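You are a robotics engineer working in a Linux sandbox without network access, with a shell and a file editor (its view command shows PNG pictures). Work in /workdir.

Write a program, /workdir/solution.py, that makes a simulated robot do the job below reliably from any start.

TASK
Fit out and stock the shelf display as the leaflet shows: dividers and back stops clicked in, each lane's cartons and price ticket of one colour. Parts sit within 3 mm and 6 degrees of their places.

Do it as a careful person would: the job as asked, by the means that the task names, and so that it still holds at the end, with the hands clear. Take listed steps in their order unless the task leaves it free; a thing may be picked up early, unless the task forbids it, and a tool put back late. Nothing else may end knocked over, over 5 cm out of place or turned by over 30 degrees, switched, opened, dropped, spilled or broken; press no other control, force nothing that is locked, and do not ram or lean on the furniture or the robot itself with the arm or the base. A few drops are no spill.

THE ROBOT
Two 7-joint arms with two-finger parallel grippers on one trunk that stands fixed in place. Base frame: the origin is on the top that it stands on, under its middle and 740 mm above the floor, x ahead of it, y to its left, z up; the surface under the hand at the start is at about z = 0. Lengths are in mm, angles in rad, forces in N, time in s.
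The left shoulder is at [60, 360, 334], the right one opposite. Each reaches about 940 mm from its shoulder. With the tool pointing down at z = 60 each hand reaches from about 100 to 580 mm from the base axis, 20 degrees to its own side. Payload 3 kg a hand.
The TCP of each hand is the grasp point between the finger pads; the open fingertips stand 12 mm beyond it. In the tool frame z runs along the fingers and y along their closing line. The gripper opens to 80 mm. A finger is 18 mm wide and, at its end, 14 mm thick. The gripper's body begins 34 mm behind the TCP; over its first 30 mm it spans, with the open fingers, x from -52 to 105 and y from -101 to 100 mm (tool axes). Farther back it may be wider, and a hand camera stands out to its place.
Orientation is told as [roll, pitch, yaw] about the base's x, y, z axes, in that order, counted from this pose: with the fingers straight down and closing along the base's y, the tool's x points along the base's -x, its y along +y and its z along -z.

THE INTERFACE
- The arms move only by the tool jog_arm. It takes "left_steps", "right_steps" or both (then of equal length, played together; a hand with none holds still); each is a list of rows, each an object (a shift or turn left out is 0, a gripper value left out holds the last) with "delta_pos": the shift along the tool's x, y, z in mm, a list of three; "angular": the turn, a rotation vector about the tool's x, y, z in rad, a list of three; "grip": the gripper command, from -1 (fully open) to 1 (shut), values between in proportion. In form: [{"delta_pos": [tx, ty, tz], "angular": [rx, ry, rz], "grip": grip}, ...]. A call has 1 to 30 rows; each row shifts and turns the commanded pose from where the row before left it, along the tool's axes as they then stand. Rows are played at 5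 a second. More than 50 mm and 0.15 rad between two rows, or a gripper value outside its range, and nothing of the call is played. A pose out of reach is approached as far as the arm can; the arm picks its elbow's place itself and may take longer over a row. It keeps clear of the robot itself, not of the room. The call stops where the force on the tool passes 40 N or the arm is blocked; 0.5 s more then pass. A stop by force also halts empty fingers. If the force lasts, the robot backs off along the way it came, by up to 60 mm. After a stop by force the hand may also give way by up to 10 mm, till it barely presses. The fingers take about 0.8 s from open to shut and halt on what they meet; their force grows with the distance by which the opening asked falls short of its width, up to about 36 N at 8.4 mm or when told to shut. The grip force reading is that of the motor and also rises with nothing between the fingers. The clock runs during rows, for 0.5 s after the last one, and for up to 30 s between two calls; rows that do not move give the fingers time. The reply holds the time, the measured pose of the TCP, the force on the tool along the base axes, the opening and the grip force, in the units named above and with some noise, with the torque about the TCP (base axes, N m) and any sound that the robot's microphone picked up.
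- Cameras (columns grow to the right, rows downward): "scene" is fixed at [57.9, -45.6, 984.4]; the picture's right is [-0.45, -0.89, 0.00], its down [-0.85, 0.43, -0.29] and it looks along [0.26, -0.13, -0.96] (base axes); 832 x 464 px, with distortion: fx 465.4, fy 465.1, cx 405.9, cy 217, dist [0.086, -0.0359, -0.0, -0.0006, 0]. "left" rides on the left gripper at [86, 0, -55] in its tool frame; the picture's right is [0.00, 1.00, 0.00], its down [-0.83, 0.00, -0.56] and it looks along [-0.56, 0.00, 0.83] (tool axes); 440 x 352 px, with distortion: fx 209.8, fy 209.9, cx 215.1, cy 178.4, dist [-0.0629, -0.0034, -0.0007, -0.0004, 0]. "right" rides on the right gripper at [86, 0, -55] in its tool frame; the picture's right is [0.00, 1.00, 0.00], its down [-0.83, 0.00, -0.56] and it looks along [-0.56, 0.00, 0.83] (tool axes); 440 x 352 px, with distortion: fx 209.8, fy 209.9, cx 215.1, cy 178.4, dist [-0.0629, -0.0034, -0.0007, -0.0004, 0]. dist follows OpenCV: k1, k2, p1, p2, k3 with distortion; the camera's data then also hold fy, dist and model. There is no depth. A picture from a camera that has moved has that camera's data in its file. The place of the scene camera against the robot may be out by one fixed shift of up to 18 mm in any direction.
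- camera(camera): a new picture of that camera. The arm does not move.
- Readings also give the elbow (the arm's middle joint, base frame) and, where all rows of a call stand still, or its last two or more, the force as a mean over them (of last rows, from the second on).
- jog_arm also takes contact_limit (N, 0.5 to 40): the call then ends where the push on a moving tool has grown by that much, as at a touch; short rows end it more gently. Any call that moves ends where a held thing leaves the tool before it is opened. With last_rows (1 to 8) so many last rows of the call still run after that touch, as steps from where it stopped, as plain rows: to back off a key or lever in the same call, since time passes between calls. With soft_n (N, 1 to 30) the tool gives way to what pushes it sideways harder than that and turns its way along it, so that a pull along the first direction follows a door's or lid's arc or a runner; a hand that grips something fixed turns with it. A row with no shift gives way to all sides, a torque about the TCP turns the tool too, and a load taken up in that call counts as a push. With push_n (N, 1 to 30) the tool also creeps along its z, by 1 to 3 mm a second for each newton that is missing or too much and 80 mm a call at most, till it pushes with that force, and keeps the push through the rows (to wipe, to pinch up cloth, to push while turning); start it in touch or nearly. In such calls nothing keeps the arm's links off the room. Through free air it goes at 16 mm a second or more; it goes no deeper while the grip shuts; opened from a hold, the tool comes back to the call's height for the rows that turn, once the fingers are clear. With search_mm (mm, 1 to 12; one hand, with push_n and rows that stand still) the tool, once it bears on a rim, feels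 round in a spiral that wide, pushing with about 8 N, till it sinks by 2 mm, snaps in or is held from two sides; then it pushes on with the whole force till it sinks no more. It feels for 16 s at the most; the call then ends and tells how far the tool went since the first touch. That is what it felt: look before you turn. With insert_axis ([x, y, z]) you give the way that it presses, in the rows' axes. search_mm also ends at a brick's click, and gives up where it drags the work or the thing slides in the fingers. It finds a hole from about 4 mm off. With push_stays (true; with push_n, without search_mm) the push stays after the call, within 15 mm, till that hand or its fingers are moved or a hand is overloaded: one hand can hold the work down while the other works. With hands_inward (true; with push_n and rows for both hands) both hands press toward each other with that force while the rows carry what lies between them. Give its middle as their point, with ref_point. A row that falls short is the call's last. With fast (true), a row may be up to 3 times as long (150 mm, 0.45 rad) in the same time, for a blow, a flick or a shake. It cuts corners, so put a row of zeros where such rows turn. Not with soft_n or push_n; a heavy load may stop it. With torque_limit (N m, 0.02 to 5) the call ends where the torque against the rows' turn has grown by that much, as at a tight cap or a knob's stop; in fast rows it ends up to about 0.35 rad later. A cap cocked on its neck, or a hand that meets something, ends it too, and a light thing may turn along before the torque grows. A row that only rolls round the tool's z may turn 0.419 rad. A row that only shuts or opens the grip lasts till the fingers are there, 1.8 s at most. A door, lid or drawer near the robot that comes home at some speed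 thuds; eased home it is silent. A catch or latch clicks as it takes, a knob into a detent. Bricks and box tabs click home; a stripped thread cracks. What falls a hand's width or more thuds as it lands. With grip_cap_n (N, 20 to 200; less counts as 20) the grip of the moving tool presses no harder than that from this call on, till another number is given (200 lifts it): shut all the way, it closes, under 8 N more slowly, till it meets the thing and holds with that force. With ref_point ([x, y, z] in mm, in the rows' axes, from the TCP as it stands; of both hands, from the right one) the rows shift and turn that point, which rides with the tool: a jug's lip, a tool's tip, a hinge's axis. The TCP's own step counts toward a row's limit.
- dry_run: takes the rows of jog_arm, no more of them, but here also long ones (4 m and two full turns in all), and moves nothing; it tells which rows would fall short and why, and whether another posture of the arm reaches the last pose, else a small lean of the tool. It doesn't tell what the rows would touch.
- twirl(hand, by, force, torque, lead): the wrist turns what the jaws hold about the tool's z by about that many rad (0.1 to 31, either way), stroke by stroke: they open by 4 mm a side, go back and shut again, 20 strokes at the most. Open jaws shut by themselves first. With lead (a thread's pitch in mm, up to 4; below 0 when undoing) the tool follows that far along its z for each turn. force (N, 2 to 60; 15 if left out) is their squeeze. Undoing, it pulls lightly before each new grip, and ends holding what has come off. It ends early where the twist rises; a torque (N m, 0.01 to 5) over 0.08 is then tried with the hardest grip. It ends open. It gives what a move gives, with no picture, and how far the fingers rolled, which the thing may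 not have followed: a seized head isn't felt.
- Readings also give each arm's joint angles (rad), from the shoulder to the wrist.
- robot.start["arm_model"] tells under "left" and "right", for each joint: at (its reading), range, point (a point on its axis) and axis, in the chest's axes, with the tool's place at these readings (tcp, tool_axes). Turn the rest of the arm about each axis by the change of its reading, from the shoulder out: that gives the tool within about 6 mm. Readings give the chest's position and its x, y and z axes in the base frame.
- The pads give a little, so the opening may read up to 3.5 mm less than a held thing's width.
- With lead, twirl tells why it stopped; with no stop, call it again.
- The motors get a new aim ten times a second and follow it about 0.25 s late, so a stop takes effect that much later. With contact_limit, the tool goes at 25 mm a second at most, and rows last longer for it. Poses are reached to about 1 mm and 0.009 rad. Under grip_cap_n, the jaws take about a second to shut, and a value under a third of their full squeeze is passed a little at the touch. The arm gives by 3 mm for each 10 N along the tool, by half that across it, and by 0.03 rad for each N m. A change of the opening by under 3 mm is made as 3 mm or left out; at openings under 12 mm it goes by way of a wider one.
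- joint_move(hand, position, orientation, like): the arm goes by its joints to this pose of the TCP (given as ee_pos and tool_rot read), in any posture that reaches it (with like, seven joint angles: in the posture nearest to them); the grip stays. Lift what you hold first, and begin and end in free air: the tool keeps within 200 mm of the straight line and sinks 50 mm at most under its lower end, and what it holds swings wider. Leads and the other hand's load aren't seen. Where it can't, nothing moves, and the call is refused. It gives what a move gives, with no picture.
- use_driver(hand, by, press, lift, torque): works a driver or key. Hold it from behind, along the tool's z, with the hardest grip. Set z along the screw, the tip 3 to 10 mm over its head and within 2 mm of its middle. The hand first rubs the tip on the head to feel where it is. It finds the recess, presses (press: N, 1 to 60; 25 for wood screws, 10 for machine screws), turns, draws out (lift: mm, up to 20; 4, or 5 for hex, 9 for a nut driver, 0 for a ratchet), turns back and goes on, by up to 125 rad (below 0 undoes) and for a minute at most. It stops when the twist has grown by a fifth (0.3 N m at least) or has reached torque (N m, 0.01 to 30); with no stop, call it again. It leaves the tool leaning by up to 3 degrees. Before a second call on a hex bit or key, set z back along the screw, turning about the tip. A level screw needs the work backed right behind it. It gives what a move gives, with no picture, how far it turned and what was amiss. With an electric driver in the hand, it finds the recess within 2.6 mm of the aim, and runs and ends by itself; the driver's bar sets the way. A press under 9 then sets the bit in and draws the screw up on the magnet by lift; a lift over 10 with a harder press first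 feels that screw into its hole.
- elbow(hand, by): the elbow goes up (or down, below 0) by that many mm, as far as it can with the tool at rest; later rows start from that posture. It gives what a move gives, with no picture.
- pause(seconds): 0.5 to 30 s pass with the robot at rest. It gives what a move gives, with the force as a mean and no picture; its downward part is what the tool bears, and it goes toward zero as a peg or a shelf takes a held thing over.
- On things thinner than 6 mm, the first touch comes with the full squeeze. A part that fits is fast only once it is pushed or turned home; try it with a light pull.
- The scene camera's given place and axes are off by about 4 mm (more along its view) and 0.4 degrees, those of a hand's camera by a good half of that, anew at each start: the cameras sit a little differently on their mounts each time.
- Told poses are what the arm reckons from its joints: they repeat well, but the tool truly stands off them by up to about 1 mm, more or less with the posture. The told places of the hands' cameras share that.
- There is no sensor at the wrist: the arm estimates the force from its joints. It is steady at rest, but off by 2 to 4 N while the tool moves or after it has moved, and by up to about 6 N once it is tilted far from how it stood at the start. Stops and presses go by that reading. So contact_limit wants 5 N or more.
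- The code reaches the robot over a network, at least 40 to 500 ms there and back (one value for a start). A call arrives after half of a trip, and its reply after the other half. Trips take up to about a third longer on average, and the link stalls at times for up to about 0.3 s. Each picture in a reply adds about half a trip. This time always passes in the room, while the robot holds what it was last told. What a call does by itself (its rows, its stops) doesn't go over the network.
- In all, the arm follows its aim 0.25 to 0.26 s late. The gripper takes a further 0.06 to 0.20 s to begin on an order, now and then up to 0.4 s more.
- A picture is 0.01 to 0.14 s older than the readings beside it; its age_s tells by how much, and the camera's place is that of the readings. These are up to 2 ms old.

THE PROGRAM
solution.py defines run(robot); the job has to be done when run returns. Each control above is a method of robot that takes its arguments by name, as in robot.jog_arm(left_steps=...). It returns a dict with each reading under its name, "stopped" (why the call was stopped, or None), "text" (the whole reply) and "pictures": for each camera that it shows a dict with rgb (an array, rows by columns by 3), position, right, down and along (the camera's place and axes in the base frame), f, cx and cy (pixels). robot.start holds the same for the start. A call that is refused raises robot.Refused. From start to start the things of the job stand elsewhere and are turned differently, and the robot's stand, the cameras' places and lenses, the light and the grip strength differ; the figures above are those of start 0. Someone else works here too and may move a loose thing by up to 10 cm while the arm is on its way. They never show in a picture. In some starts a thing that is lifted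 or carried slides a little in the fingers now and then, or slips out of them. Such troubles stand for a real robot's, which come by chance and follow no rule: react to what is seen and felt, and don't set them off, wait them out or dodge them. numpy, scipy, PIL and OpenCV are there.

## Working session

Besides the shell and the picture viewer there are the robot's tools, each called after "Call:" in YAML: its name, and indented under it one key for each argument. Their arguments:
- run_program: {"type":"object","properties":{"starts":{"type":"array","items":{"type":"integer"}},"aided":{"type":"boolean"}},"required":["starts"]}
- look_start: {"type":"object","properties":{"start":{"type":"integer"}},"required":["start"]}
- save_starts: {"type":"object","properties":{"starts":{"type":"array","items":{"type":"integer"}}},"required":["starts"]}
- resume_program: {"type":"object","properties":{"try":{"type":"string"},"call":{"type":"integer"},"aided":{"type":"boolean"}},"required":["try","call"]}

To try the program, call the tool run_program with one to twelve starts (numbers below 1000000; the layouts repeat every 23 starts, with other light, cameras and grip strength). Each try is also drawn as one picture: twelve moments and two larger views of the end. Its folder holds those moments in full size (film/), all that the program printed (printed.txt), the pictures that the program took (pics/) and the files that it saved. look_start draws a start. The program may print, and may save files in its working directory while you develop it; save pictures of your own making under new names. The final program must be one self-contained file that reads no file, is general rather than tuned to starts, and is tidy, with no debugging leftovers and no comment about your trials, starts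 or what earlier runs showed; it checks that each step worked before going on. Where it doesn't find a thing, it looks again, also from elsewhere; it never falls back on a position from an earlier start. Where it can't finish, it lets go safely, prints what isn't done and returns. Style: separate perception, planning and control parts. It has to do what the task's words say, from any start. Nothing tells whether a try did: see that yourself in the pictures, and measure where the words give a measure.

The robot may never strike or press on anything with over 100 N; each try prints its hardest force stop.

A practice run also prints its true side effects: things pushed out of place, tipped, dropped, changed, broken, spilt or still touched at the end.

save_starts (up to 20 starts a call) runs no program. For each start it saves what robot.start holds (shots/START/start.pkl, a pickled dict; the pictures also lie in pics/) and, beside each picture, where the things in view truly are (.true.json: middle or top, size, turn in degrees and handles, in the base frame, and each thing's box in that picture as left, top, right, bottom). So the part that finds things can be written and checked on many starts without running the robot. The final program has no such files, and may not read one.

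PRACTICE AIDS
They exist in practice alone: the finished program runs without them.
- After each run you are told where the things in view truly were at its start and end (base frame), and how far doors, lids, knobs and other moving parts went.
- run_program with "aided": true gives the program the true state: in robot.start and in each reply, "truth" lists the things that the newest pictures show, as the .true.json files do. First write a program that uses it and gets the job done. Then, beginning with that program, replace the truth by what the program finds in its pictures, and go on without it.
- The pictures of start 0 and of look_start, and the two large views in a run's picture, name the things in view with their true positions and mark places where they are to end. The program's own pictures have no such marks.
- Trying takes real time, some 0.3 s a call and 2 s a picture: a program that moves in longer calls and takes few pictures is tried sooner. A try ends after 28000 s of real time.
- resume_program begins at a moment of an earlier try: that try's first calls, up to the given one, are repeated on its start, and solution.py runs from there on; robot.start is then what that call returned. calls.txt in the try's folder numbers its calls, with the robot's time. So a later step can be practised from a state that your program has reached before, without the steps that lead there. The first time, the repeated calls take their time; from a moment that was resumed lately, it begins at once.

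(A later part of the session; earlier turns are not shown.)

```bash
cd /workdir && sed -n 1,60p src/b_robot.py; grep -n "def cameras_round" -A22 src/f_motion.py; cat dev/ins.py
```

```text
# =============================================================================
# THE ROBOT'S BODY: kinematics and shape
# =============================================================================

HANDS = ("left", "right")
SHOULDER = {"left": np.array([60.0, 360.0, 334.0]), "right": np.array([60.0, -360.0, 334.0])}
JOINT_SIGN = {"left": np.array([-1.0, 1, -1, 1, -1, 1, -1]), "right": np.ones(7)}
MIRROR = {"left": np.array([1.0, -1, 1]), "right": np.ones(3)}
JOINT_LOW = np.array([-2.862, -1.728, -2.862, 0.105, -2.862, -0.576, -3.648])
JOINT_HIGH = np.array([2.862, 1.728, 2.862, 3.037, 2.862, 2.7, 2.077])
UPPER_ARM = np.array([82.5, 0.0, 316.0])
FOREARM = np.array([-82.5, 0.0, 384.0])
WRIST_TO_TCP = np.array([-88.0, 0.0, 207.0])
FULL_OPENING = 80.0
FINGER_REACH = 12.0

# Spheres (x, y, z, radius) that wrap the right arm's links, in the frames of link_frames().
LINK_SPHERES = [
    [(0, 0, -300, 76), (0, 0, -240, 66), (-70, 30, -290, 72), (-70, -30, -290, 72)],
    [(0, -74, 0, 58), (0, -30, -10, 60), (0, -30, -65, 58), (0, -8, -120, 58), (0, 0, -170, 58)],
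    [(0, 74, 0, 58), (0, 30, 10, 60), (0, 30, 65, 58), (0, 8, 120, 58), (0, 0, 170, 58)],
    [(0, 0, 216, 58), (20, 10, 260, 58), (82, 60, 316, 54), (70, 20, 305, 56)],
    [(0, -20, 0, 56), (0, -60, 0, 54), (-45, -25, 35, 58), (-82, 0, 75, 58), (-82, 0, 120, 58)],
    [(0, 0, -220, 58), (0, 45, -180, 52), (0, 78, -135, 42), (0, 88, -95, 42), (0, 85, -50, 45), (0, 78, 0, 54)],
    [(0, 0, 0, 56), (-45, 0, 0, 54), (-88, 0, -42, 52), (-88, 0, 0, 50), (-88, 0, 40, 50)],
    [(0, 0, -130, 50), (0, 68, -125, 36), (0, -68, -125, 36)]
    + [(0, y, z, 38) for y in (-72, -24, 24, 72) for z in (-90, -60)]
    + [(55, 0, -95, 25), (86, 0, -62, 26), (0, 40, -12, 26), (0, -40, -12, 26)],
]
SPHERE_LINK = np.concatenate([[link] * len(spheres) for link, spheres in enumerate(LINK_SPHERES)])
SPHERES = np.concatenate(LINK_SPHERES).astype(float)
HAND_LINK = 7
TRUNK = (Boxes.spanning((-70, 77, -30, 30, 0, 106), (-45, 45, -45, 45, 0, 118))
         + Boxes.spanning((-30, 30, -25, 25, 0, 1200)).at(pose((0, 0, 100), rot_y(-0.22))))

# The robot keeps its hands off its trunk, and out of a drum round each arm's foot.
FOOT_ROOM = TRUNK + Boxes.joined(
    Boxes.spanning((-103, 103, -20, 20, 0, 150)).at(flat_pose(*SHOULDER[hand][:2], k * np.pi / 8))
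    for hand in HANDS for k in range(8))

PALM = Boxes.spanning((-23, 23, -103, 103, -50, -34), (-31, 31, -103, 103, -112, -50), (-53, -30, -19, 19, -81, -43),
                      (74, 108, -14, 14, -81, -48), (28, 80, -8, 8, -100, -68), (-48, 48, -92, 92, -160, -112))


# A finger's lengths from its tip on: half its width, its near and far side from the pad's face, and its span along z.
FINGER = ((9, 0, 14.5, (9, 12)), (9, 0, 15.8, (4.5, 9)), (9, 0, 17.5, (-3, 4.5)), (9.5, 6, 19.3, (-9, -3)),
          (10, 10, 24, (-16, -9)), (11, 4, 28, (-34, -16)))
PAD_POINTS = grid_of(np.arange(-8.5, 9), [0.0], np.arange(-2.5, 12))  # one to a square mm


def finger_boxes(opening):
    inner = opening / 2
    return Boxes.spanning(*[(-half, half, side * (inner + near), side * (inner + far), *span) for side in (-1, 1)
                            for half, near, far, span in FINGER])


def hand_boxes(opening):
    return PALM + finger_boxes(opening)
148:def cameras_round(point, distance, heading):
149-    """Camera poses that show a point clear of the fingers, those that face it along the heading first."""
150-    for stretch, swing in ((1, 0), (1.15, 0.8), (1.15, -0.8), (1.45, 0)):
151-        for turn, tilt in itertools.product((0, 0.35, -0.35, 0.7, -0.7), (0.55, 0.35, 0.8)):
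152-            back = rot_z(heading + turn) @ rot_y(-tilt + 0.1) @ Z
153-            yield camera_pose(point + stretch * distance * back, heading + turn + swing, tilt)
import glob,re,sys,collections,numpy as np
rows=collections.defaultdict(list)
for r in sys.argv[1:]:
  for f in sorted(glob.glob(f'/workdir/runs/{int(r):03d}_*/trace.txt')):
    cur=None; name=None; held=''
    for l in open(f):
        m=re.search(r'CARRY (?:blue |green |orange )?([a-z\' ]+) \[',l)
        if m: name=m[1]; seat=' seat ' in l.split('->')[1]
        if ' held ' in l: held=(re.findall(r'true (\[.*?\])',l) or [''])[0]
        if re.match(r'\s*\d+\s+[\d.]+\s+ins ',l):
            if cur is None: cur=dict(f=f.split('/')[3].replace('_start','/')+':'+l.split()[0],z=[],search=0,held=held); rows[name].append(cur)
            e=[float(x) for x in re.search(r'ins \[(.*?)\]',l)[1].split()]; cur['z'].append(e); cur['search']+='search_mm' in l
        else: cur=None
for k,v in rows.items():
    s=[c for c in v if c['search']]
    print(k,len(v),'searched',len(s))
    if k in('header','fence','ticket'):
        for c in v:
            if c['search'] or abs(c['z'][-1][2])>1.5: print('    ',c['f'],re.sub(' +',' ',c['held']),'S'*c['search'],c['z'][-3:] if c['search'] else c['z'][-1])
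```

```bash
cd /workdir && python3 dev/ins.py 22 25 28 | cut -c1-200
```

```text
divider 139 searched 15
back stop 105 searched 8
carton 247 searched 0
fence 130 searched 16
     022/1:889 [0.1 0.3 0.9] S [[1.2, 0.5, 11.9], [0.0, -0.6, 9.4], [0.6, -0.3, -2.3]]
     022/3:445 [-0.2 -0.3 0.7] S [[0.4, -0.2, 12.0], [0.2, 0.4, 8.2], [-3.2, 2.7, 0.3]]
     022/5:373 [-3.2 0.7 0.5] S [[-0.2, 0.1, 12.0], [-0.5, 0.6, 9.4], [0.9, 1.6, -2.2]]
     022/7:380 [ 0.1 -1.2 1.3] S [[0.6, 0.3, 8.4], [2.8, -0.3, 2.4], [4.3, -0.5, 0.4]]
     022/7:444 [1.2 0.4 0.6] S [[-0.1, -0.7, 8.6], [0.4, -0.4, 6.6], [-1.5, -3.8, -1.2]]
     022/9:420 [ 0.8 -1.7 32.2]  [-1.1, 0.4, -2.5]
     025/11:377 [-0.7 -1.7 -0.8] S [[-0.9, -0.4, 11.5], [-1.7, -0.1, 8.1], [-2.8, -0.5, 0.3]]
     025/12:498 [ 1.3 0.8 -1.5] S [[0.5, 0.5, 11.3], [0.2, 0.1, 11.0], [-1.8, 0.7, 1.0]]
     025/12:563 [-0.1 -0.2 0.5] S [[0.3, 0.0, 11.1], [0.2, 0.3, 7.5], [-0.4, 3.1, -1.0]]
     025/15:370 [-0.1 -2.5 -2.6] SS [[-0.2, -0.1, 11.8], [-4.8, -0.5, 6.7], [-7.7, -0.1, 4.8]]
     025/15:383 [-0.1 -4.4 -0.3] SS [[0.0, -0.0, 8.4], [-7.8, -0.5, 5.3], [-5.6, 1.8, 0.9]]
     025/15:447 [0.8 0.1 0.4] S [[-0.3, -0.4, 11.1], [0.5, 0.6, 8.1], [1.0, 1.9, 0.1]]
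     025/19:402 [0.4 1.1 0.2] S [[-0.9, -0.1, 11.7], [0.2, -0.3, 7.7], [0.9, 0.5, -0.1]]
     028/14:365 [ 0.5 0.8 -0.4] S [[-0.4, 0.3, 11.6], [-0.3, 0.2, 8.4], [-0.2, 0.0, -0.3]]
     028/16:932 [ 0.1 -0.2 0.1] S [[0.1, 0.2, 12.0], [0.1, 0.1, 10.2], [-1.3, -0.7, 0.4]]
     028/2:391 [ 0.5 0.2 -0.2] SS [[0.3, -0.8, -0.5], [0.5, 0.1, -4.1], [-0.9, -1.6, -4.4]]
     028/4:1002 [-0.8 -0.6 0.4]  [-0.3, 0.1, 37.9]
     028/4:1043 [-0.5 0.1 -0.2]  [0.2, 0.4, 38.0]
     028/4:1056 [-0.6 0.5 -0.3]  [-0.0, 0.2, 37.9]
     028/4:1068 [-0.3 1.3 -0.4]  [-0.4, 0.0, 37.8]
     028/4:1111 [-0.8 0.3 1.2]  [-0.1, 0.7, 38.2]
     028/4:1123 [-0.4 0.2 1.1]  [-0.6, 0.3, 37.6]
     028/4:1135 [-1. -0.3 0.7]  [0.3, -0.2, 37.6]
     028/4:1147 [-0.9 0.3 1.5]  [-0.6, 0.2, 37.8]
     028/4:1188 [-0.5 0.2 -0. ]  [-1.0, 0.8, 38.0]
     028/4:1201 [ 0. -0.5 -0.4]  [-0.5, -0.3, 38.2]
     028/4:1213 [-0.1 0.3 -0.7]  [-0.6, -0.2, 38.2]
     028/5:394 [-0. -0.5 0.6] S [[0.1, 0.2, 11.3], [-0.6, 0.3, -1.0], [0.5, 0.9, -1.1]]
ticket 117 searched 22
     022/1:793 [ 0.3 -0.6 -0.3] S [[0.9, -0.4, 8.7], [0.7, -0.5, 6.4], [0.2, 0.3, 0.3]]
     022/3:798 [-0.4 -0.7 0.5] S [[0.6, -0.4, 9.0], [0.0, 0.1, 6.5], [-0.4, -1.5, -0.7]]
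     022/4:644 [-1. -0. 0.7] S [[0.1, 0.1, 8.5], [0.5, 0.3, 6.8], [-0.7, -1.2, -0.5]]
     022/5:829 [-3.6 0.4 17.2]  [-0.3, -0.1, -2.2]
     022/9:805 [0.8 0. 2.7]  [-0.3, -0.5, 3.4]
     022/9:818 [ 1.6 -0.2 3.5]  [0.2, 0.3, 3.5]
     022/9:831 [ 0.9 -0.2 3.5]  [0.6, -0.5, 3.5]
     022/9:844 [ 1.7 -0.2 3.6]  [-0.2, -0.9, 3.4]
     022/9:857 [ 1.5 -0.6 3.7]  [-0.2, -0.7, 3.1]
     022/9:870 [ 1.6 -0.7 3.2]  [1.0, -0.0, 3.2]
     025/11:691 [ 0.4 0.1 -0.7] S [[0.3, -0.5, 8.9], [0.7, -0.2, 6.1], [-0.3, -0.4, 0.4]]
     025/11:724 [ 0.3 0.9 -0.3]  [37.4, -25.4, 84.4]
     025/11:733 [ 0.3 0.1 -0.3]  [40.1, -26.7, 86.8]
     025/11:744 [0.3 0.5 0.7]  [27.3, -18.4, 70.2]
     025/11:757 [-1. 3.7 17.1]  [9.7, -5.8, 45.0]
     025/11:769 [ 1.7 -0.7 16.8] S [[0.4, -0.2, 9.5], [-0.1, 0.5, -10.1], [2.5, -2.6, -17.6]]
     025/15:888 [-0.5 -1. -0.1] SS [[-0.1, -0.3, -0.3], [0.8, 4.4, -0.6], [-0.3, 4.2, -3.4]]
     025/18:622 [ 0.9 -0.3 0.3] S [[-0.5, 0.1, 9.4], [-0.6, 0.3, 6.7], [1.4, -1.9, -1.1]]
     025/19:886 [0.4 1.1 0.2] S [[-0.2, 0.2, 8.0], [0.1, -0.3, 5.0], [1.1, 1.3, -2.6]]
     025/19:919 [0.2 0.2 0.8]  [35.0, -23.4, 80.6]
     025/19:929 [0.7 0.2 0.5]  [34.5, -22.2, 78.1]
     025/19:939 [0.9 0.6 0.8]  [33.5, -22.4, 78.6]
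     025/19:948 [0.3 0.9 0.2]  [39.2, -27.0, 85.0]
     025/19:961 [ 0.9 0.1 10.4] SS [[-0.0, -1.0, -9.9], [-2.5, -1.7, -11.8], [-2.2, 0.7, -13.6]]
     025/19:973 [ 2. -0.8 13.8] S [[-0.2, 0.7, 9.0], [-0.3, 0.3, -6.6], [-0.1, -3.0, -13.5]]
     025/22:750 [ 0.3 0.2 -0.3] S [[0.1, 0.2, 9.0], [-0.1, -0.1, 6.2], [0.2, -2.4, -1.4]]
     025/22:816 [ 0.5 0.4 -0.6] S [[-0.0, -0.5, 8.5], [-0.1, 0.2, 4.6], [-0.5, 0.1, -1.7]]
     025/6:632 [ 0.2 0.2 -0.8] S [[-0.1, -1.1, 8.4], [-0.2, -0.6, 5.8], [1.2, 0.6, -0.5]]
     025/6:665 [0.3 0.2 0.5] S [[0.4, -0.5, 8.6], [0.2, -0.7, 5.3], [0.4, -0.2, 0.0]]
     025/6:697 [ 0.3 0.2 -0.3]  [43.8, -29.2, 92.1]
     025/6:707 [-0.2 0.4 0. ]  [38.1, -25.4, 84.1]
     025/6:719 [-0.7 4.2 16.1]  [18.1, -12.2, 59.0]
     025/6:733 [ 1.9 -0.2 33.4] S [[0.5, -0.2, 10.0], [0.4, -0.1, -23.2], [0.4, -2.1, -36.1]]
     025/7:773 [ 0. -0.1 0.9] S [[0.7, -0.4, 9.3], [0.1, -0.4, 4.9], [-1.7, 2.9, -3.3]]
     025/7:844 [-1.5 4. 16.4]  [16.9, -11.5, 57.1]
     025/7:856 [ 3.6 -0.1 26.1] SS [[0.3, -0.0, -18.8], [2.0, -2.1, -21.1], [1.8, -5.6, -27.5]]
     025/8:757 [-1.2 -0.6 -2.9]  [0.1, 0.7, 2.9]
     025/9:819 [ 1.4 -0.2 2.9]  [-0.5, -0.8, -2.8]
     028/16:2016 [ 3.3 -0.2 2. ]  [0.3, -1.6, -3.7]
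     028/16:2553 [ 0.5 -0.7 -0.6] S [[-0.1, 0.2, 10.0], [0.1, 0.3, 0.3], [2.9, -3.4, -9.9]]
     028/2:1192 [0.1 0.3 0.4] SS [[-0.3, 0.1, -0.4], [-0.4, -0.4, -4.5], [-0.5, -0.7, -7.7]]
     028/2:1206 [-0.6 0. 7.6] S [[0.0, 0.2, 8.8], [-0.6, -0.4, -1.1], [-0.6, 0.4, -8.1]]
     028/3:933 [ 0.2 1.9 -1.5] S [[0.1, -0.0, 8.6], [-0.1, 1.5, 1.6], [-0.6, 2.2, 1.0]]
     028/4:865 [-0.9 -0.2 0.8] S [[-0.7, -0.3, 8.4], [0.2, 0.3, 4.7], [1.4, -1.2, -2.4]]
header 38 searched 14
     022/1:825 [ 1.2 -0.4 0.3] S [[-0.6, -0.5, 20.0], [0.2, 1.7, 15.6], [-0.7, 2.7, -0.6]]
     022/2:915 [ 0.4 -0.7 0.1] SS [[0.7, 0.5, 19.7], [-3.0, -0.4, 19.1], [-3.5, 2.2, 18.9]]
     022/2:927 [-0.2 -0.4 1.1] S [[-0.6, 0.1, 18.7], [-1.2, -3.1, 18.3], [-1.2, -2.7, 18.3]]
     022/2:939 [ 0.3 -0.7 2.1]  [0.6, 0.5, 18.3]
     022/2:951 [ 0.5 -0.3 1.5] S [[0.7, 0.2, 18.6], [-1.9, -3.0, 18.1], [-2.0, -2.5, 18.1]]
     022/3:832 [ 0.2 -0.3 0.9] SS [[0.3, -0.2, 19.4], [-5.0, 1.6, 19.1], [-2.2, 2.6, 19.0]]
     022/3:844 [ 0.8 -0.5 0.8] S [[-0.2, 0.0, 21.7], [0.2, -0.5, 18.9], [-0.0, 3.2, -1.2]]
     022/3:884 [0.3 0.5 0.1] S [[0.1, 0.1, 23.2], [-0.1, 0.8, 20.0], [-2.0, 2.6, -0.2]]
     022/4:747 [1.4 0.4 0.5] SS [[0.1, -0.8, 19.8], [-0.9, -1.3, 19.5], [0.9, -2.7, 19.1]]
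     022/4:759 [1.9 0.3 0.7] SS [[-0.1, -0.6, 19.1], [3.0, -0.4, 18.5], [1.7, 2.7, 8.5]]
     022/4:771 [2.1 0.4 1.4]  [-0.0, -1.4, 18.5]
     022/4:817 [0.6 0. 0.8] S [[0.2, -0.2, 23.1], [0.4, -0.6, 19.7], [-0.2, 3.0, -0.3]]
     022/7:955 [-0.1 0. 0.5] SS [[0.2, -0.1, 19.7], [-2.1, -2.4, 19.2], [-5.0, -3.6, -1.5]]
     025/6:798 [-0.3 0.1 -0.1] S [[-0.1, -0.2, 22.9], [0.2, -0.3, 19.1], [0.5, 1.0, -0.8]]
     028/2:1236 [-0.3 -1.2 -0. ]  [-1.6, 1.0, 17.3]
     028/3:1092 [ 0.4 -0.6 -0. ] S [[-0.3, 0.6, 22.7], [0.3, 0.4, 19.6], [-1.5, -0.9, 0.5]]
     028/4:945 [ 1.1 -0.2 0.4] S [[0.8, -0.5, 18.7], [-4.0, -0.8, 9.5], [-3.8, -1.4, 9.5]]
```

```bash
cd /workdir && python3 - <<'E'
exec(open('dev/sub.py').read())
sub('k_handler.py',
'''            return self.rig.tool(hand)[2, 3] - goal[2, 3]

''','''            return self.rig.tool(hand)[2, 3] - goal[2, 3]

        def is_down():
            return abs(height()) < (1.5 if hold.has_slid() else rim - 2.5)

''',
'''        is_in = not hold.has_slid() and abs(height()) < rim - 2.5
''','''        is_in = is_down()
''',
'''                is_in |= self.rig.press(hand, force, search=not is_in)
                is_in |= (clicks or not hold.has_slid()) and abs(height()) < rim - 2.5
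''','''                is_in |= self.rig.press(hand, force, search=not is_in) or is_down()
            if is_in and not clicks:  # feeling round leaves a part leaning in its slot
                straight = between(shifted(goal, height() * Z), self.rig.tool(hand), 0.25)
                self.rig.jog(hand, straight, step=2, contact_limit=TOUCH)
''',
'''        return is_in if rim else height() < 3.5
''','''        return is_in and (height() < 2.5 or hold.misses > 0) if rim else height() < 3.5
''')
sub('i_arms.py',
'''                    self.go(hand, joints[np.argmin(cost + effort)])
                    return self.look(hand)
''','''                    self.go(hand, joints[np.argmin(cost + effort)])
                    if self.rig.opening(hand) < 60 and not (self.hold and self.hold.hand == hand):
                        self.rig.set_fingers(hand, FULL_OPENING)
                    return self.look(hand)
''')
sub('l_job.py',
'''        """Goes through the leaflet's steps, looks the display over, and makes good what is amiss."""
        for _ in range(2):
            for step in STEPS:
                self.fill(step)
            self.attempt(self.look_again, self.place.base[:3, 3])
            if not self.place.open_seats(SEATS):
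                break
''','''        """Goes through the leaflet's steps, and once more through those that could not be done."""
        for _ in range(2):
            self.take_steps()
''',
'''    def fill(self, step):
''','''    def take_steps(self):
        """Takes the earliest step that is not done, and looks whether what stands loose in the display is still right."""
        place, chances = self.place, [3] * len(STEPS)
        while due := [k for k, step in enumerate(STEPS) if chances[k] and place.open_seats(step)]:
            step = STEPS[due[0]]
            self.fill(step)
            chances[due[0]] = 0 if place.open_seats(step) else chances[due[0]] - 1
            if not step[0].kind.clicks:
                self.attempt(self.look_again, place.base[:3, 3])

    def fill(self, step):
''',
'''        self.drags = 0
''','''        self.drags = 0
        self.headings = itertools.cycle(np.add.outer((0.0, 0.7, -0.7), (0.0, 2.1, -2.1)))
''',
'''        """Looks at a spot from three sides, and over the whole bench if a part is missing there."""
        views = self.arms.look_round(point, 290, (0.0, 2.1, -2.1))
''','''        """Looks at a spot from three sides, new ones each time, and over the whole bench if a part is missing there."""
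        views = self.arms.look_round(point, 290, next(self.headings))
''')
sub('e_zwatch.py',
'''        if part.seat and not has_strayed(part.kind, part.pose, where):
''','''        if part.seat and not has_strayed(part.kind, part.pose, where, part.kind.clicks):
''')
E
grep -n DEBUG dev/*.py | cut -c1-220; sed -n 1,147p src/f_motion.py
```

```text
dev/evalcases.py:9:    DEBUG=[]; before={q:(q.pose,q.seat,q in W.lost) for q in W.parts+W.lost}
dev/evalcases.py:21:       dbg=[(k.name,c,f.match,f.seen,a,g,bool(o),*td(k,f.pose),P(f.pose)) for k,c,f,a,g,o in DEBUG])


# =============================================================================
# PLANNING: postures and ways through free space
# =============================================================================

PARKED = np.array([0.0, -0.9, 0.0, 2.0, 0.0, 1.2, 0.0])
JOINT_SWEEP = np.array([800.0, 800, 550, 600, 280, 280, 130])
WALL_PLAY = np.array([0, 0, 40, 40, 40, 12, 12, 0])  # for each link; the robot may put its elbow elsewhere than asked
SELF_PAIRS = ((0, 5), (0, 6), (0, 7), (1, 5), (1, 6), (1, 7), (2, 5), (2, 6), (2, 7), (3, 7))


class Space:
    """The room as one arm meets it, with the other arm at rest and, maybe, a load in the hand."""

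    def __init__(self, hand, obstacles, other_joints, load=None):
        self.hand, self.load = hand, load
        self.obstacles = obstacles + TRUNK
        self.radius, self.link = SPHERES[:, 3], SPHERE_LINK
        if load is not None:
            self.radius = np.concatenate([self.radius, load[:, 3]])
            self.link = np.concatenate([self.link, [HAND_LINK] * len(load)])
        is_wall = np.append(obstacles.half[:, 2] > TALLEST, np.zeros(len(TRUNK)))
        self.keep_off = (self.radius[:, None] + np.outer(WALL_PLAY[self.link], is_wall)).astype(np.float32)
        self.other = sphere_places(other_hand(hand), other_joints)
        self.pairs = np.nonzero(sum(np.outer(self.link == a, self.link == b) for a, b in SELF_PAIRS))

    def clearance(self, joints, near_work=False):
        """Least distance for each posture. Near the work, the room of the hand itself is judged elsewhere."""
        places = sphere_places(self.hand, np.atleast_2d(joints), self.load)
        spared = (self.link == HAND_LINK) & near_work
        outer = (self.link >= 2) & ~spared
        room = (self.obstacles.distance(places[:, outer]) - self.keep_off[outer]).min((1, 2))
        i, j = self.pairs
        own = np.linalg.norm(places[:, i] - places[:, j], axis=-1) - self.radius[i] - self.radius[j]
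        own[:, (self.link[i] == 0) & spared[j]] = np.inf
        square = (places ** 2).sum(-1)[..., None] - 2 * places @ self.other.T + (self.other ** 2).sum(-1)
        other = np.sqrt(np.maximum(square, 0)) - self.radius[:, None] - SPHERES[:, 3]
        other[:, np.outer(spared, np.isin(SPHERE_LINK, (0, HAND_LINK)))] = np.inf
        return np.minimum(room, np.minimum(own.min(-1), other.min((1, 2)) - 12.0))

    def line_is_free(self, a, b, margins):
        """Whether the straight way between two postures keeps the wanted room; less is asked near its ends."""
        length = np.linalg.norm((b - a) * JOINT_SWEEP)
        share = np.linspace(0, 1, int(length / 22) + 2)
        wanted = np.minimum(margins[1], np.minimum(margins[0] + 0.1 * share * length,
                                                   margins[2] + 0.1 * (1 - share) * length))
        for some in (slice(None, None, 6), slice(None)):
            if (self.clearance(a + share[some, None] * (b - a)) < wanted[some] - 0.5).any():
                return False
        return True

    def way(self, start, goal, rng, margin=25.0):
        """Postures that lead from start to goal by free straight lines, or None."""
        ends = np.minimum(self.clearance([start, goal]) - 2.0, margin)

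        def free(a, b):
            at = [ends[0] if q is start else ends[1] if q is goal else margin for q in (a, b)]
            return self.line_is_free(a, b, (at[0], margin, at[1]))

        if free(start, goal):
            return [goal]
        for rise in (60, 130, 220):
            raised = [follow(self.hand, q, shifted(tool_pose(self.hand, q), rise * Z))[0] for q in (start, goal)]
            chain = [start] + raised + [goal]
            if limit_margin(np.array(raised)).min() > 0.03 and all(map(free, chain, chain[1:])):
                return self._shortened(chain, free)[1:]
        chain = self._grow_trees(start, goal, free, rng)
        return chain and self._shortened(chain, free)[1:]

    @staticmethod
    def _shortened(chain, free):
        short, at = [chain[0]], 0
        while at < len(chain) - 1:
            at = next(k for k in range(len(chain) - 1, at, -1) if k == at + 1 or free(chain[at], chain[k]))
            short.append(chain[at])
        return short

    @staticmethod
    def _grow_trees(start, goal, free, rng):
        """Grows a random tree from either end till the two meet."""
        trees = [[(start, None)], [(goal, None)]]

        def nearest(tree, q):
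            return int(np.argmin([np.linalg.norm((node - q) * JOINT_SWEEP) for node, _ in tree]))

        def trail(tree, k):
            return [] if k is None else trail(tree, tree[k][1]) + [tree[k][0]]

        for turn in range(500):
            mine, theirs = trees[turn % 2], trees[1 - turn % 2]
            aim = start + rng.random() * (goal - start) + rng.normal(size=7) * (0.35 + turn / 400)
            aim = np.clip(aim, JOINT_LOW + 0.08, JOINT_HIGH - 0.08)
            k = nearest(mine, aim)
            step = aim - mine[k][0]
            node = mine[k][0] + step * min(1.0, 450 / np.linalg.norm(step * JOINT_SWEEP))
            if not free(mine[k][0], node):
                continue
            mine.append((node, k))
            k = nearest(theirs, node)
            if free(node, theirs[k][0]):
                chain = trail(mine, len(mine) - 1) + trail(theirs, k)[::-1]
                return chain[::-1] if turn % 2 else chain
        return None

    def rated_postures(self, tools, near_work=False, margin=8.0, start=None):
        """Postures at the last tool pose, and their costs, in which the arm has followed all the poses; best first."""
        joints = postures(self.hand, tools[0]) if start is None else start
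        joints = joints[np.abs(joints[:, 2]) < 1.6]
        cost = np.zeros(len(joints))
        for k, tool in enumerate(tools):
            if k and len(joints):
                joints, reached = follow(self.hand, joints, tool)
                keep = reached & (limit_margin(joints) > 0.04) & (np.abs(joints[:, 2]) < 1.7)
                joints, cost = joints[keep], cost[keep]
            if not len(joints):
                break
            room = self.clearance(joints, near_work)
            cost = np.maximum(cost, posture_cost(self.hand, joints) + 3 * np.exp(-np.maximum(room, 0) / 20))
            joints, cost = joints[room > margin], cost[room > margin]
        order = np.argsort(cost)
        return joints[order], cost[order]


def spheres_round(boxes):
    """Small spheres (x, y, z, radius) spread over the boxes."""
    points = [middle + grid_of(*[np.linspace(-h, h, int(h / 22) + 2) if h > 5 else [0.0] for h in half]) @ axes.T
              for middle, half, axes in zip(boxes.middle, boxes.half, boxes.axes)]
    return np.pad(np.vstack(points), ((0, 0), (0, 1)), constant_values=9.0)


def other_hand(hand):
    return HANDS[1 - HANDS.index(hand)]


def posture_cost(hand, joints):
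    """Low for an upright elbow, far from joint limits and from stretched or singular postures."""
    agility = np.linalg.svd(jacobian(hand, link_frames(hand, joints)), compute_uv=False)[:, -1]
    return (0.25 * joints[:, 2] ** 2 + 0.12 * joints[:, 4] ** 2 + 0.1 * joints[:, 0] ** 2
            + 3 * np.exp(-limit_margin(joints) / 0.12) + 4 * np.exp(-agility / 0.07))


def camera_pose(eye, heading, tilt):
    """A camera that looks down, tilted toward a heading, with the fingers on that side."""
    return pose(eye, rot_z(heading) @ rot_y(-tilt) @ np.array([[0.0, 1, 0], [1, 0, 0], [0, 0, -1]]))
```

```bash
cd /workdir && python3 - <<'E'
exec(open('dev/sub.py').read())
s=open('src/e_zwatch.py').read()
import re
s=re.sub(r'        DEBUG.extend.*\n','',s).replace('DEBUG = []\n\n\n','')
open('src/e_zwatch.py','w').write(s)
sub('dev/trace.py',"(doubt!=4.0 or r.is_gone()) and note(","(doubt!=4.0 or r.is_gone()) and p in s.place.parts and not _QUIET[0] and note(",
"_wrap(Watch,'_find_board'","""_QUIET=[0]
def _rev(s,m,r,p,v,*a):
    _QUIET[0]=0
    if p in s.place.parts and (len(v)==1 or r.match<.5 or differ(p.kind,p.pose,r.pose,1.5,.04)): note(f"  review {p.name}{'*'*bool(p.seat)} {_P(p.pose)[:2]} {_D(inverse(p.pose)@r.pose)} m{r.match:.2f} n{r.seen} t{r.tint:.1f} v{len(v)}",_truth(p,r.pose))
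_wrap(Watch,'review',before=lambda *a:_QUIET.__setitem__(0,1),after=_rev)
_wrap(Watch,'_find_board'""")
E
grep -c DEBUG src/*.py | grep -v ':0'; cat dev/load.py | head -30; dev/build.sh; (nohup dev/ev.sh $(cat /tmp/cases.txt) > /tmp/ev_all.txt 2>&1 &) ; sleep 5
```

```text
import glob,pickle,sys,time,json
_src=''.join(open(f).read() for f in sorted(glob.glob('/workdir/src/*.py')))
open('/tmp/_all.py','w').write(_src)
exec(compile(_src,'/tmp/_all.py','exec'))
np.set_printoptions(precision=2,suppress=True,linewidth=170)
def rundir(run): return glob.glob(f'/workdir/runs/{run:03d}_*')[0] if isinstance(run,int) else f'/workdir/runs/{run[0]:03d}_start{run[1]}'
def log(run): return pickle.load(open(rundir(run)+'/log.pkl','rb'))
def startof(run): return int(rundir(run).split('start')[-1].split('_')[0])
def shots(run):
    S=pickle.load(open(rundir(run)+'/shots.pkl','rb'))
    for s in S:
        if s['rgb'].ndim<3: s['rgb']=cv2.imdecode(s['rgb'],1)
    return S
def start(s): return pickle.load(open(f'/workdir/shots/{s}/start.pkl','rb'))
def toolof(rd,h): return pose(rd[h+'_ee_pos'],Rotation.from_euler('xyz',rd[h+'_tool_rot']).as_matrix()@TOOL_DOWN)
class _R: pass
def rigof(st):
    r=_R(); r.start=st; return Rig(r)
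def viewsof(run,calib=True,S=None,ncal=10):
    S=shots(run) if S is None else S
    if isinstance(run,int) and run<10: g=rigof(start(startof(run)))
    else: g=rigof({**S[0]['read'],'pictures':{'left':S[0],'right':S[1]}})
    V=[]
    for s in S:
        if s['cam']=='scene': continue
        g.reply=s['read']; v=g.view(s['cam'],s); v.truth=s['truth']; v.tag=s.get('tag'); v.call=s.get('call'); V.append(v)
    if calib:
        for h in HANDS:
            W=[v for v in V[:ncal] if v.hand==h and v.opening>60]
            if W: g.mount[h]=rough_mount(W[0],g.told_mount[h])
built
```

Call:
run_program:
  starts: [7,8,12,14,15,16,19,20,21,2,5,10]
  aided: true

```text
start 7: the simulator could not run this start; take another

start 8: the simulator could not run this start; take another

start 12: the simulator could not run this start; take another

start 14: the simulator could not run this start; take another

start 15: the simulator could not run this start; take another

start 16: the simulator could not run this start; take another

start 19: the simulator could not run this start; take another

start 20: the simulator could not run this start; take another

start 21: the simulator could not run this start; take another

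start 2: the program ran to its end; ended at 2023 s after 924 calls; force stops 0; side effects: none; picture: runs/031_start2/film.png
truly, at the start (base frame, mm): display base middle [305.0, -140.0, 14.0], turned -90.0 degrees; front fence middle [258.0, -311.0, 27.0], turned -92.0 degrees; price ticket middle [207.0, -384.0, 23.0], turned -92.0 degrees; descaler carton middle [191.0, -566.0, 40.0], turned 161.0 degrees; descaler carton middle [551.0, -387.0, 40.0], turned -96.0 degrees; front fence middle [255.0, -386.0, 27.0], turned -92.0 degrees; price ticket middle [204.0, -459.0, 23.0], turned -92.0 degrees; drain cleaner carton middle [103.0, -233.0, 40.0], turned 90.0 degrees; drain cleaner carton middle [538.0, -499.0, 40.0], turned -13.0 degrees; front fence middle [252.0, -461.0, 27.0], turned -92.0 degrees; price ticket middle [210.0, -310.0, 23.0], turned -92.0 degrees; cistern block carton middle [404.0, -384.0, 40.0], turned -172.0 degrees; cistern block carton middle [441.0, -315.0, 40.0], turned 176.0 degrees; display header middle [386.0, 161.0, 71.0], turned -87.0 degrees; lane divider middle [228.0, 222.0, 33.0], turned -87.0 degrees; lane divider middle [230.0, 176.0, 33.0], turned -87.0 degrees
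truly, at the end (base frame, mm): display base middle [304.0, -140.0, 14.0], turned -90.0 degrees; front fence middle [240.0, -74.0, 26.0], turned -90.0 degrees; price ticket middle [216.0, -74.0, 22.0], turned 90.0 degrees; descaler carton middle [302.0, -74.0, 47.0], turned -90.0 degrees; descaler carton middle [623.0, -349.0, 17.0], turned -83.0 degrees; front fence middle [240.0, -206.0, 26.0], turned 90.0 degrees; price ticket middle [215.0, -140.0, 22.0], turned 90.0 degrees; drain cleaner carton middle [264.0, -140.0, 47.0], turned -89.0 degrees; drain cleaner carton middle [301.0, -141.0, 47.0], turned 90.0 degrees; front fence middle [239.0, -141.0, 26.0], turned 90.0 degrees; price ticket middle [216.0, -206.0, 22.0], turned -90.0 degrees; cistern block carton middle [302.0, -206.0, 47.0], turned 90.0 degrees; cistern block carton middle [265.0, -207.0, 47.0], turned -90.0 degrees; display header middle [389.0, -141.0, 70.0], turned -90.0 degrees; lane divider middle [303.0, -41.0, 32.0], turned -90.0 degrees; lane divider middle [304.0, -107.0, 32.0], turned -90.0 degrees
real 6706 cpu 773 sim 2023 calls 919 setbacks 4 open 1

start 5: the simulator could not run this start; take another

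start 10: the simulator could not run this start; take another
```

```bash
cd /workdir; ls runs | tail -14; df -h /workdir /tmp | cat; free -m; ps aux --sort=-%cpu | head -5 | cut -c1-150; du -sh runs; cat /tmp/ev_all.txt | cut -c1-200
```

```text
029_start4
030_start4
031_start10
031_start12
031_start14
031_start15
031_start16
031_start19
031_start2
031_start20
031_start21
031_start5
031_start7
031_start8
Filesystem      Size  Used Avail Use% Mounted on
/dev/vda        252G  4.2G   78G   6% /
/dev/vda        252G  4.2G   78G   6% /
               total        used        free      shared  buff/cache   available
Mem:            3984        1440        2529          13         242        2543
Swap:              0           0           0
USER       PID %CPU %MEM    VSZ   RSS TTY      STAT START   TIME COMMAND
root        51  9.5  0.0      0     0 ?        S    05:30  32:32 [kswapd0]
root         1  0.6  0.3  65904 13596 ?        S<Ll 05:30   2:11 /process_api --firecracker-init --addr 0.0.0.0:2024 --max-ws-buffer-size 32768 --bloc
2.3G	runs
```

```bash
cd /workdir && dev/sb.sh 31 2 60 | cut -c1-200
```

```text
215 CARRY back stop [313 -274 25 11 90] HO
229 ! back stop slipped out of the fingers
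244 = back stop [317 -265 25 3 90] 
244 CARRY back stop [317 -265 25 3 90] HO
425 ! right arm was stopped (right hand): the held thing left the tool
425 ! blue carton slipped out of the fingers
432 = blue carton [582 -353 17 -82 90] T [0 -0 -0] -0 90/90
632 ! orange carton slipped out of the fingers
645 = orange carton [458 -76 0 91 0] T [-0 -0 0] 1 0/0
683 SEARCH []
```

```bash
cd /workdir && pkill -f evalcases; pkill -f dev/ev.sh; sleep 1; for s in 7 8 12 14 15 16 19 20 21 5 10; do echo $s $(ls runs/031_start$s | tr '\n' ' '); done; cat dev/evalcases.py; sed -n 30,80p dev/load.py; dev/tx.sh 31 2 680 760 | grep -v "ins \|held" | cut -c1-170 | head -50
```

```text
7 pics printed.txt solution.py states.pkl trace.txt
8 pics printed.txt solution.py states.pkl trace.txt
12 pics printed.txt solution.py states.pkl trace.txt
14 pics printed.txt solution.py states.pkl trace.txt
15 pics printed.txt solution.py states.pkl trace.txt
16 pics printed.txt solution.py states.pkl trace.txt
19 pics printed.txt solution.py states.pkl trace.txt
20 pics printed.txt solution.py states.pkl trace.txt
21 pics printed.txt solution.py states.pkl trace.txt
5 pics printed.txt solution.py states.pkl trace.txt
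10 pics printed.txt solution.py states.pkl trace.txt
exec(open('/workdir/dev/load.py').read())
import os
names=sorted((os.path.basename(f)[:-4] for f in glob.glob('/workdir/dev/cases/*.pkl')),key=lambda n:[int(x) for x in n.split('_')])
if len(sys.argv)>2: names=[n for n in names if n in sys.argv[2:] or n[3:] in sys.argv[2:]]
out={}
for n in names[int(sys.argv[1])::2]:
    W,V,p,odd,T=case(n)
    if not V: continue
    DEBUG=[]; before={q:(q.pose,q.seat,q in W.lost) for q in W.parts+W.lost}
    t0=time.process_time(); Watch(W).update(V,p); dt=time.process_time()-t0
    def td(kind,where):
        c=[(np.linalg.norm(apply(where,kind.middle)-t['centre']),t['tilt']) for t in T if TN[kind.name] in t['name']]
        return min(c or [(999,0)])
    ch=[]
    for q,o in before.items():
        if q in W.lost: ch.append(f"{q.name}:{'still ' if o[2] else 'NEW '}lost")
        elif o[2] or q.seat is not o[1] or differ(q.kind,q.pose,o[0],3,.1):
            d,ti=td(q.kind,q.pose); ch.append(f"{q.name}:{'found' if o[2] else 'UNSEAT' if o[1] and not q.seat else 'moved'}{'+seat' if q.seat else ''} d{d:.0f} t{P(q.pose)[4]:.0f}/{ti}")
    left=[f'{k.name}@{ti}' for k,c,ti,_ in odd if min([np.linalg.norm(q.middle()-c) for q in W.parts if q.kind is k] or [999])>6]
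    out[n]=dict(line=f"{n[3:]} v{len(V)} {dt:.0f}s {'; '.join(ch)} {'LEFT '+' '.join(left) if left else ''}",
       dbg=[(k.name,c,f.match,f.seen,a,g,bool(o),*td(k,f.pose),P(f.pose)) for k,c,f,a,g,o in DEBUG])
pickle.dump(out,open(f'/tmp/ev{sys.argv[1]}.pkl','wb'))
            if W: g.mount[h]=rough_mount(W[0],g.told_mount[h])
        g.mount=calibrate([v for v in V[:ncal] if v.opening>60],g.mount,[])
        for v in V: v.mount_at(g.mount[v.hand])
    return g,V
def save(ims,cols,name='/tmp/v.png'):
    ims=list(ims)
    H=max(i.shape[0] for i in ims);W=max(i.shape[1] for i in ims)
    ims=[np.pad(i,((0,H-i.shape[0]),(0,W-i.shape[1]),(0,0))) for i in ims]
    while len(ims)%cols: ims.append(np.zeros_like(ims[0]))
    cv2.imwrite(name,np.vstack([np.hstack(ims[i:i+cols]) for i in range(0,len(ims),cols)])[:,:,::-1])
def draw(v,trs=(),sc=3,crop=None,gain=1.3,text=None):
    im=cv2.resize((np.clip(v.rgb/255*gain,0,1)**.8*255).astype(np.uint8),None,fx=sc,fy=sc,interpolation=cv2.INTER_CUBIC)
    for t in trs:
        for p,m in zip(t.pixel,t.matched()):
            cv2.circle(im,tuple(np.round(((p+.5)*sc-.5)*16).astype(int)),16 if sc>1.5 else 8,(0,255,0) if m>.4 else (255,0,0),-1,cv2.LINE_AA,4)
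    if crop: im=im[int(max(crop[2],0)*sc):int(crop[3]*sc),int(max(crop[0],0)*sc):int(crop[1]*sc)]
    im=np.ascontiguousarray(im[::-1,::-1])
    if text is not None: cv2.putText(im,str(text),(4,16),0,.5,(255,255,0),1,cv2.LINE_AA)
    return im
def P(T): return None if T is None else np.array([*T[:3,3],np.degrees(yaw_of(T)),np.degrees(np.arccos(min(T[2,2],1)))]).round(1)
def D(T): return np.array([*T[:3,3],*np.degrees(rotvec_of(T[:3,:3]))]).round(2)
def layout(n):
    d=pickle.load(open(f'/workdir/dev/lay/{n}.pkl','rb')); W=Workplace(); K={k.name:k for k in (DIVIDER,STOP,FENCE,CARTON,TICKET,HEADER)}
    W.__dict__.update(_boards(d)); W.parts=[Part(K[k],c,T) for k,c,T in d['parts']]; return W
def _boards(d):
    d=dict(d); B={b.name:b for b in (BASE,RACK,TRAY)}
    if 'boards' in d:
        for k in ('boards','homes'): d[k]={B[n]:T for n,T in d[k].items()}
    else:
        d['boards']={b:d.pop(n) for n,b in B.items()}; d['homes']=dict(d['boards']); d.pop('base_home',None)
    return d
def filled(W,seats):
    for seat in seats:
        W=W.without(W.candidates(seat)[:1]); W.parts.append(Part(seat.kind,seat.colour(W.lanes),W.base@seat.pose,seat))
    return W
KINDS={k.name:k for k in (DIVIDER,STOP,FENCE,CARTON,TICKET,HEADER)}
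def states(run): return pickle.load(open(rundir(run)+'/states.pkl','rb'))
def placeof(state):
    W=Workplace(); d=_boards(state['place'])
    for key in('parts','lost'): d[key]=[Part(KINDS[k],c,T,None if s is None else SEATS[s]) for k,c,T,s in d[key]]
    W.__dict__.update(d); return W
class Run:
    """lazy views of a traced run, by call number"""
    def __init__(s,run):
        s.S=pickle.load(open(rundir(run)+'/shots.pkl','rb')); s.st=states(run); s.by={x['call']:x for x in s.S[2:]}
        a=[dict(x,rgb=cv2.imdecode(x['rgb'],1)) for x in s.S[:2]]
        s.rig=rigof({**a[0]['read'],'pictures':{'left':a[0],'right':a[1]}}); s.rig.mount=s.st[min(s.st)]['mount']; s.first=a
        s.trace=open(rundir(run)+'/trace.txt').read().split('\n')
    def view(s,call):
        x=s.by[call]; s.rig.reply=x['read']; v=s.rig.view(x['cam'],dict(x,rgb=cv2.imdecode(x['rgb'],1))); v.truth=x['truth']; v.call=call; return v
    def calls(s,a,b): return [c for c in s.by if a<=c<=b]
 681 1501.4 review orange carton* [263.7 -140.] [-0.7 -0.1 0 0 0 0.2] m0.68 n72 t1.0 v1 | true [0.4 0.3 0.] dyaw 1 tilt 0/0
 683 1505.6 SEARCH []
 684 1514.1 PRINT refused 684 joint_move it found no way there; nothing moved [0 -0.9 0 2 0 1.2 0.]
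 698 1536.1 UPDATE 3 [623 -348 17.]
 698 1536.1 base [-0.6 0.8 -0.1 0 0 0.1] m0.74 n333
 698 1536.1 rack [0 0 0 0 0 0.] m0.82 n46
 698 1536.1 tray [0 0 0 0 0 0.] m0.76 n56
 698 1536.1 LOOK AGAIN [304 -139 0.] []
 705 1557.1 UPDATE 3 [304 -139 0.]
 705 1557.1 base [-0.1 -0.7 -0.2 0 0 0.] m0.61 n4292
 705 1557.1 rack [0 0.1 0.2 0 0 -0.1] m0.74 n165
 705 1557.1 tray [0.1 -0.6 -0.1 0 0 0.1] m0.60 n289
 705 1557.1 review back stop* [337.4 -205.3] [-0.2 -0.4 0 0 0 -0.] m0.46 n351 t0.8 v3 
 705 1557.1 review back stop* [337.3 -139.3] [-0.4 -0.5 0 0 0 -0.7] m0.50 n365 t0.8 v3 
 705 1557.1 CARRY blue ticket [207.4 -383.5 8 -91.6 0.] -> [215.1 -73.5 7 90.1 0.] seat cost 5.2
 take left c1.6 w48 o58.0 tip[0 0 16.] lean22 n2 h140 q[0.9 1.1 0.9 1 -0.4 1.4 -1.7]
 leave left c2.3 w48 o62.0 tip[0 0 16.] lean22 n2 h140 q[2.1 -0.1 -0.8 2.5 -0.7 0.7 1.9]
 713 1581.5 locate5 blue ticket [207.4 -383.5] [0.7 -0.9 0 0 0 -0.5] m0.92 n72 t0.4 v1 | true [0.5 -0.9 0.] dyaw 0 tilt 0/0
 713 1581.5 locate5 blue ticket [207.4 -383.5] [0.7 -0.9 0 0 0 -0.5] m0.92 n72 t0.4 v1 | true [0.5 -0.9 0.] dyaw 0 tilt 0/0
 715 1589.1 locate3 blue ticket [206.5 -384.1] [0 -0 0 0 0 0.1] m0.73 n72 t0.8 v1 | true [0.6 -0.8 0.] dyaw -0 tilt 0/0
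 715 1589.1 locate3 blue ticket [206.5 -384.1] [0 -0 0 0 0 0.] m0.83 n144 t0.7 v2 | true [0.6 -0.8 0.] dyaw 0 tilt 0/0
 719 1595.2 shut 47.5 18.5 [0.9 1.5 -1.6] 
 729 1613.9 base [0.7 0.6 0.1 0 0 -0.1] m0.80 n791
 732 1623.1 base [0.3 -0.2 0.4 0 0 0.1] m0.76 n387
 742 1640.3 review blue ticket* [215.6 -74.5] [0.8 1.1 1.2 -1.6 0.6 -2.1] m0.52 n62 t0.1 v1 | true [1.9 -0.4 -1.2] dyaw 2 tilt 0/2
 744 1646.1 CARRY green ticket [209.9 -308.7 8 -91.2 0.] -> [255.3 -385.1 8 -91.9 0.] rest cost 17.0
 take left c2.7 w48 o62.0 tip[0 0 22.] lean4 n2 h140 q[0.5 1.1 1.3 1.5 -1 1.3 -1.3]
 leave left c2.5 w48 o62.0 tip[0 0 22.] lean4 n2 h140 q[0.9 1.1 0.9 1 -0.7 1.4 -1.6]
 752 1672.3 locate5 green ticket [209.9 -308.7] [0.3 -0.3 0 0 0 0.2] m0.74 n72 t0.5 v1 | true [0.3 -0.9 0.] dyaw -1 tilt 0/0
 752 1672.3 locate5 green ticket [209.9 -308.7] [0.3 -0.3 0 0 0 0.2] m0.74 n72 t0.5 v1 | true [0.3 -0.9 0.] dyaw -1 tilt 0/0
 754 1679.8 locate3 green ticket [209.7 -309.1] [0.4 -0.3 0 0 0 -1.] m0.79 n72 t1.0 v1 | true [0.6 -0.6 0.] dyaw 0 tilt 0/0
 754 1679.8 locate3 green ticket [209.7 -309.1] [0.3 -0.2 0 0 0 -0.8] m0.72 n144 t0.9 v2 | true [0.6 -0.6 0.] dyaw -0 tilt 0/0
 758 1686.0 shut 47.5 18.3 [1.1 0.9 -0.5] 
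```

```bash
cd /workdir && for s in 7 8 12 14 15 16 19 20 21 5 10; do echo "== $s $(tail -1 runs/031_start$s/trace.txt | cut -c1-60) $(stat -c %y runs/031_start$s/trace.txt | cut -c12-19)"; dev/sb.sh 31 $s 8 | cut -c1-130; done; grep -n "blue carton" runs/031_start2/trace.txt | cut -c1-190 | sed 's/  */ /g' | head -30
```

```text
== 7  279  592.4   held [-0.9 -0.1 -0.4  0.   1.   0.1] [0.55, 0. 10:13:51

181 CARRY back stop [295 -316 25 -172 90] HO
261 CARRY back stop [416 -2 17 90 90] HO
== 8       leave right c0.4 w6 o20.0 tip[-12.   5.   3.] lean0 n2 10:10:57

247 ! back stop slipped out of the fingers
257 = back stop [301 -610 25 -119 90] 
== 12  255  559.3   review back stop* [347.7  26.6] [-0.   0.4  0. 10:04:33

104 ! divider slipped out of the fingers
116 = divider [295 223 8 -100 0] 
165 ! right arm was stopped (right hand): the held thing left the tool
165 ! divider slipped out of the fingers
176 = divider [440 18 34 93 95] T [-55 -99 -0] -15 0/96
176 SEARCH []
== 14  273  487.6   review back stop* [270.7 -18.4] [ 0.5  0.5  0. 10:10:51

== 15  255  468.0   review back stop* [ 403.9 -299.6] [ 0.4 -0.1   10:10:53

66 ! base is not seen where it was
82 FIND base [370 -365 0 -89 0] m0.11 n430
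238 ! back stop needs another way down
== 16  237  445.7   locate3 back stop [ 293.8 -393.8] [-0.4 -0.    10:09:33

== 19  297  663.5   shut 35.3 34.6 [2.2 1.9 1.5]  10:13:47

236 ! fingers missed the back stop
252 = back stop [337 -268 20 -26 78] 
== 20       leave right c0.5 w50 o64.0 tip[ 0.  0. 54.] lean0 n2 h 10:10:57

== 21  244  476.8   review back stop* [ 379.  -226.4] [-0.  -0.    10:10:53

== 5  227  476.4   base [-0.2 -0.1  0.   0.   0.  -0. ] m0.64 n75 10:10:53

64 ! left arm was stopped (left hand): the held thing left the tool
64 ! divider slipped out of the fingers
74 = divider [212 -120 20 -175 81] 
142 ! divider did not go home
146 ! divider needs another way down
== 10  212  466.0   review back stop* [ 273.5 -211.1] [ 0.1  0.2   10:10:53

192: 411 944.1 CARRY blue carton [ 550.8 -385.7 0. 84.6 0. ] -> [300.5 -73.5 7. -89.9 0. ] seat cost 1.6
195: 415 963.0 locate5 blue carton [ 550.8 -385.7] [-0.3 -0.3 0. 0. 0. -0.1] m0.75 n143 t1.0 v1 | true [-0.1 -1. 0. ] dyaw -0 tilt 0/0
196: 415 963.0 locate5 blue carton [ 550.8 -385.7] [-0.3 -0.3 0. 0. 0. -0.1] m0.75 n143 t1.0 v1 | true [-0.1 -1. 0. ] dyaw -0 tilt 0/0
197: 417 971.3 locate3 blue carton [ 551.1 -386. ] [-0.8 -0. 0. 0. 0. -0.1] m0.79 n143 t1.0 v1 | true [-0. -0.2 0. ] dyaw -0 tilt 0/0
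198: 417 971.3 locate3 blue carton [ 551.1 -386. ] [-0.5 -0. 0. 0. 0. -0.1] m0.76 n286 t1.0 v2 | true [-0. -0.4 0. ] dyaw -0 tilt 0/0
201: 425 986.2 SETBACK the blue carton slipped out of the fingers
202: 425 986.2 LOOK AGAIN [ 547. -368. 217.] ['blue carton']
207: 432 998.1 CHANGED blue carton [ 582.8 -353. 17. -82.9 90. ] | true [ 0.5 -0.9 -0. ] dyaw -0 tilt 90/90
208: 432 998.1 CARRY blue carton [ 191.7 -564.4 0. 161.5 0. ] -> [300.7 -73.4 7. -89.8 0. ] seat cost 4.9
211: 437 1021.6 locate5 blue carton [ 191.7 -564.4] [-0.1 1.3 0. 0. 0. 0.4] m0.66 n150 t0.9 v1 | true [-0.3 -0.3 0. ] dyaw -1 tilt 0/0
212: 437 1021.6 locate5 blue carton [ 191.7 -564.4] [-0.1 1.3 0. 0. 0. 0.4] m0.66 n150 t0.9 v1 | true [-0.3 -0.3 0. ] dyaw -1 tilt 0/0
213: 440 1030.3 locate3 blue carton [ 191.3 -565.7] [ 0.1 -0.2 0. 0. 0. -0.6] m0.69 n143 t0.9 v1 | true [-0.3 -0.5 0. ] dyaw -0 tilt 0/0
214: 440 1030.3 locate3 blue carton [ 191.3 -565.7] [ 0.1 -0.1 0. 0. 0. -0.6] m0.67 n293 t0.9 v2 | true [-0.3 -0.5 0. ] dyaw -0 tilt 0/0
222: 467 1075.9 review blue carton* [300.6 -73.5] [0.1 1.1 0. 0. 0. 0.1] m0.49 n121 t0.9 v1 | true [ 0.4 -0.4 0. ] dyaw -0 tilt 0/0
```

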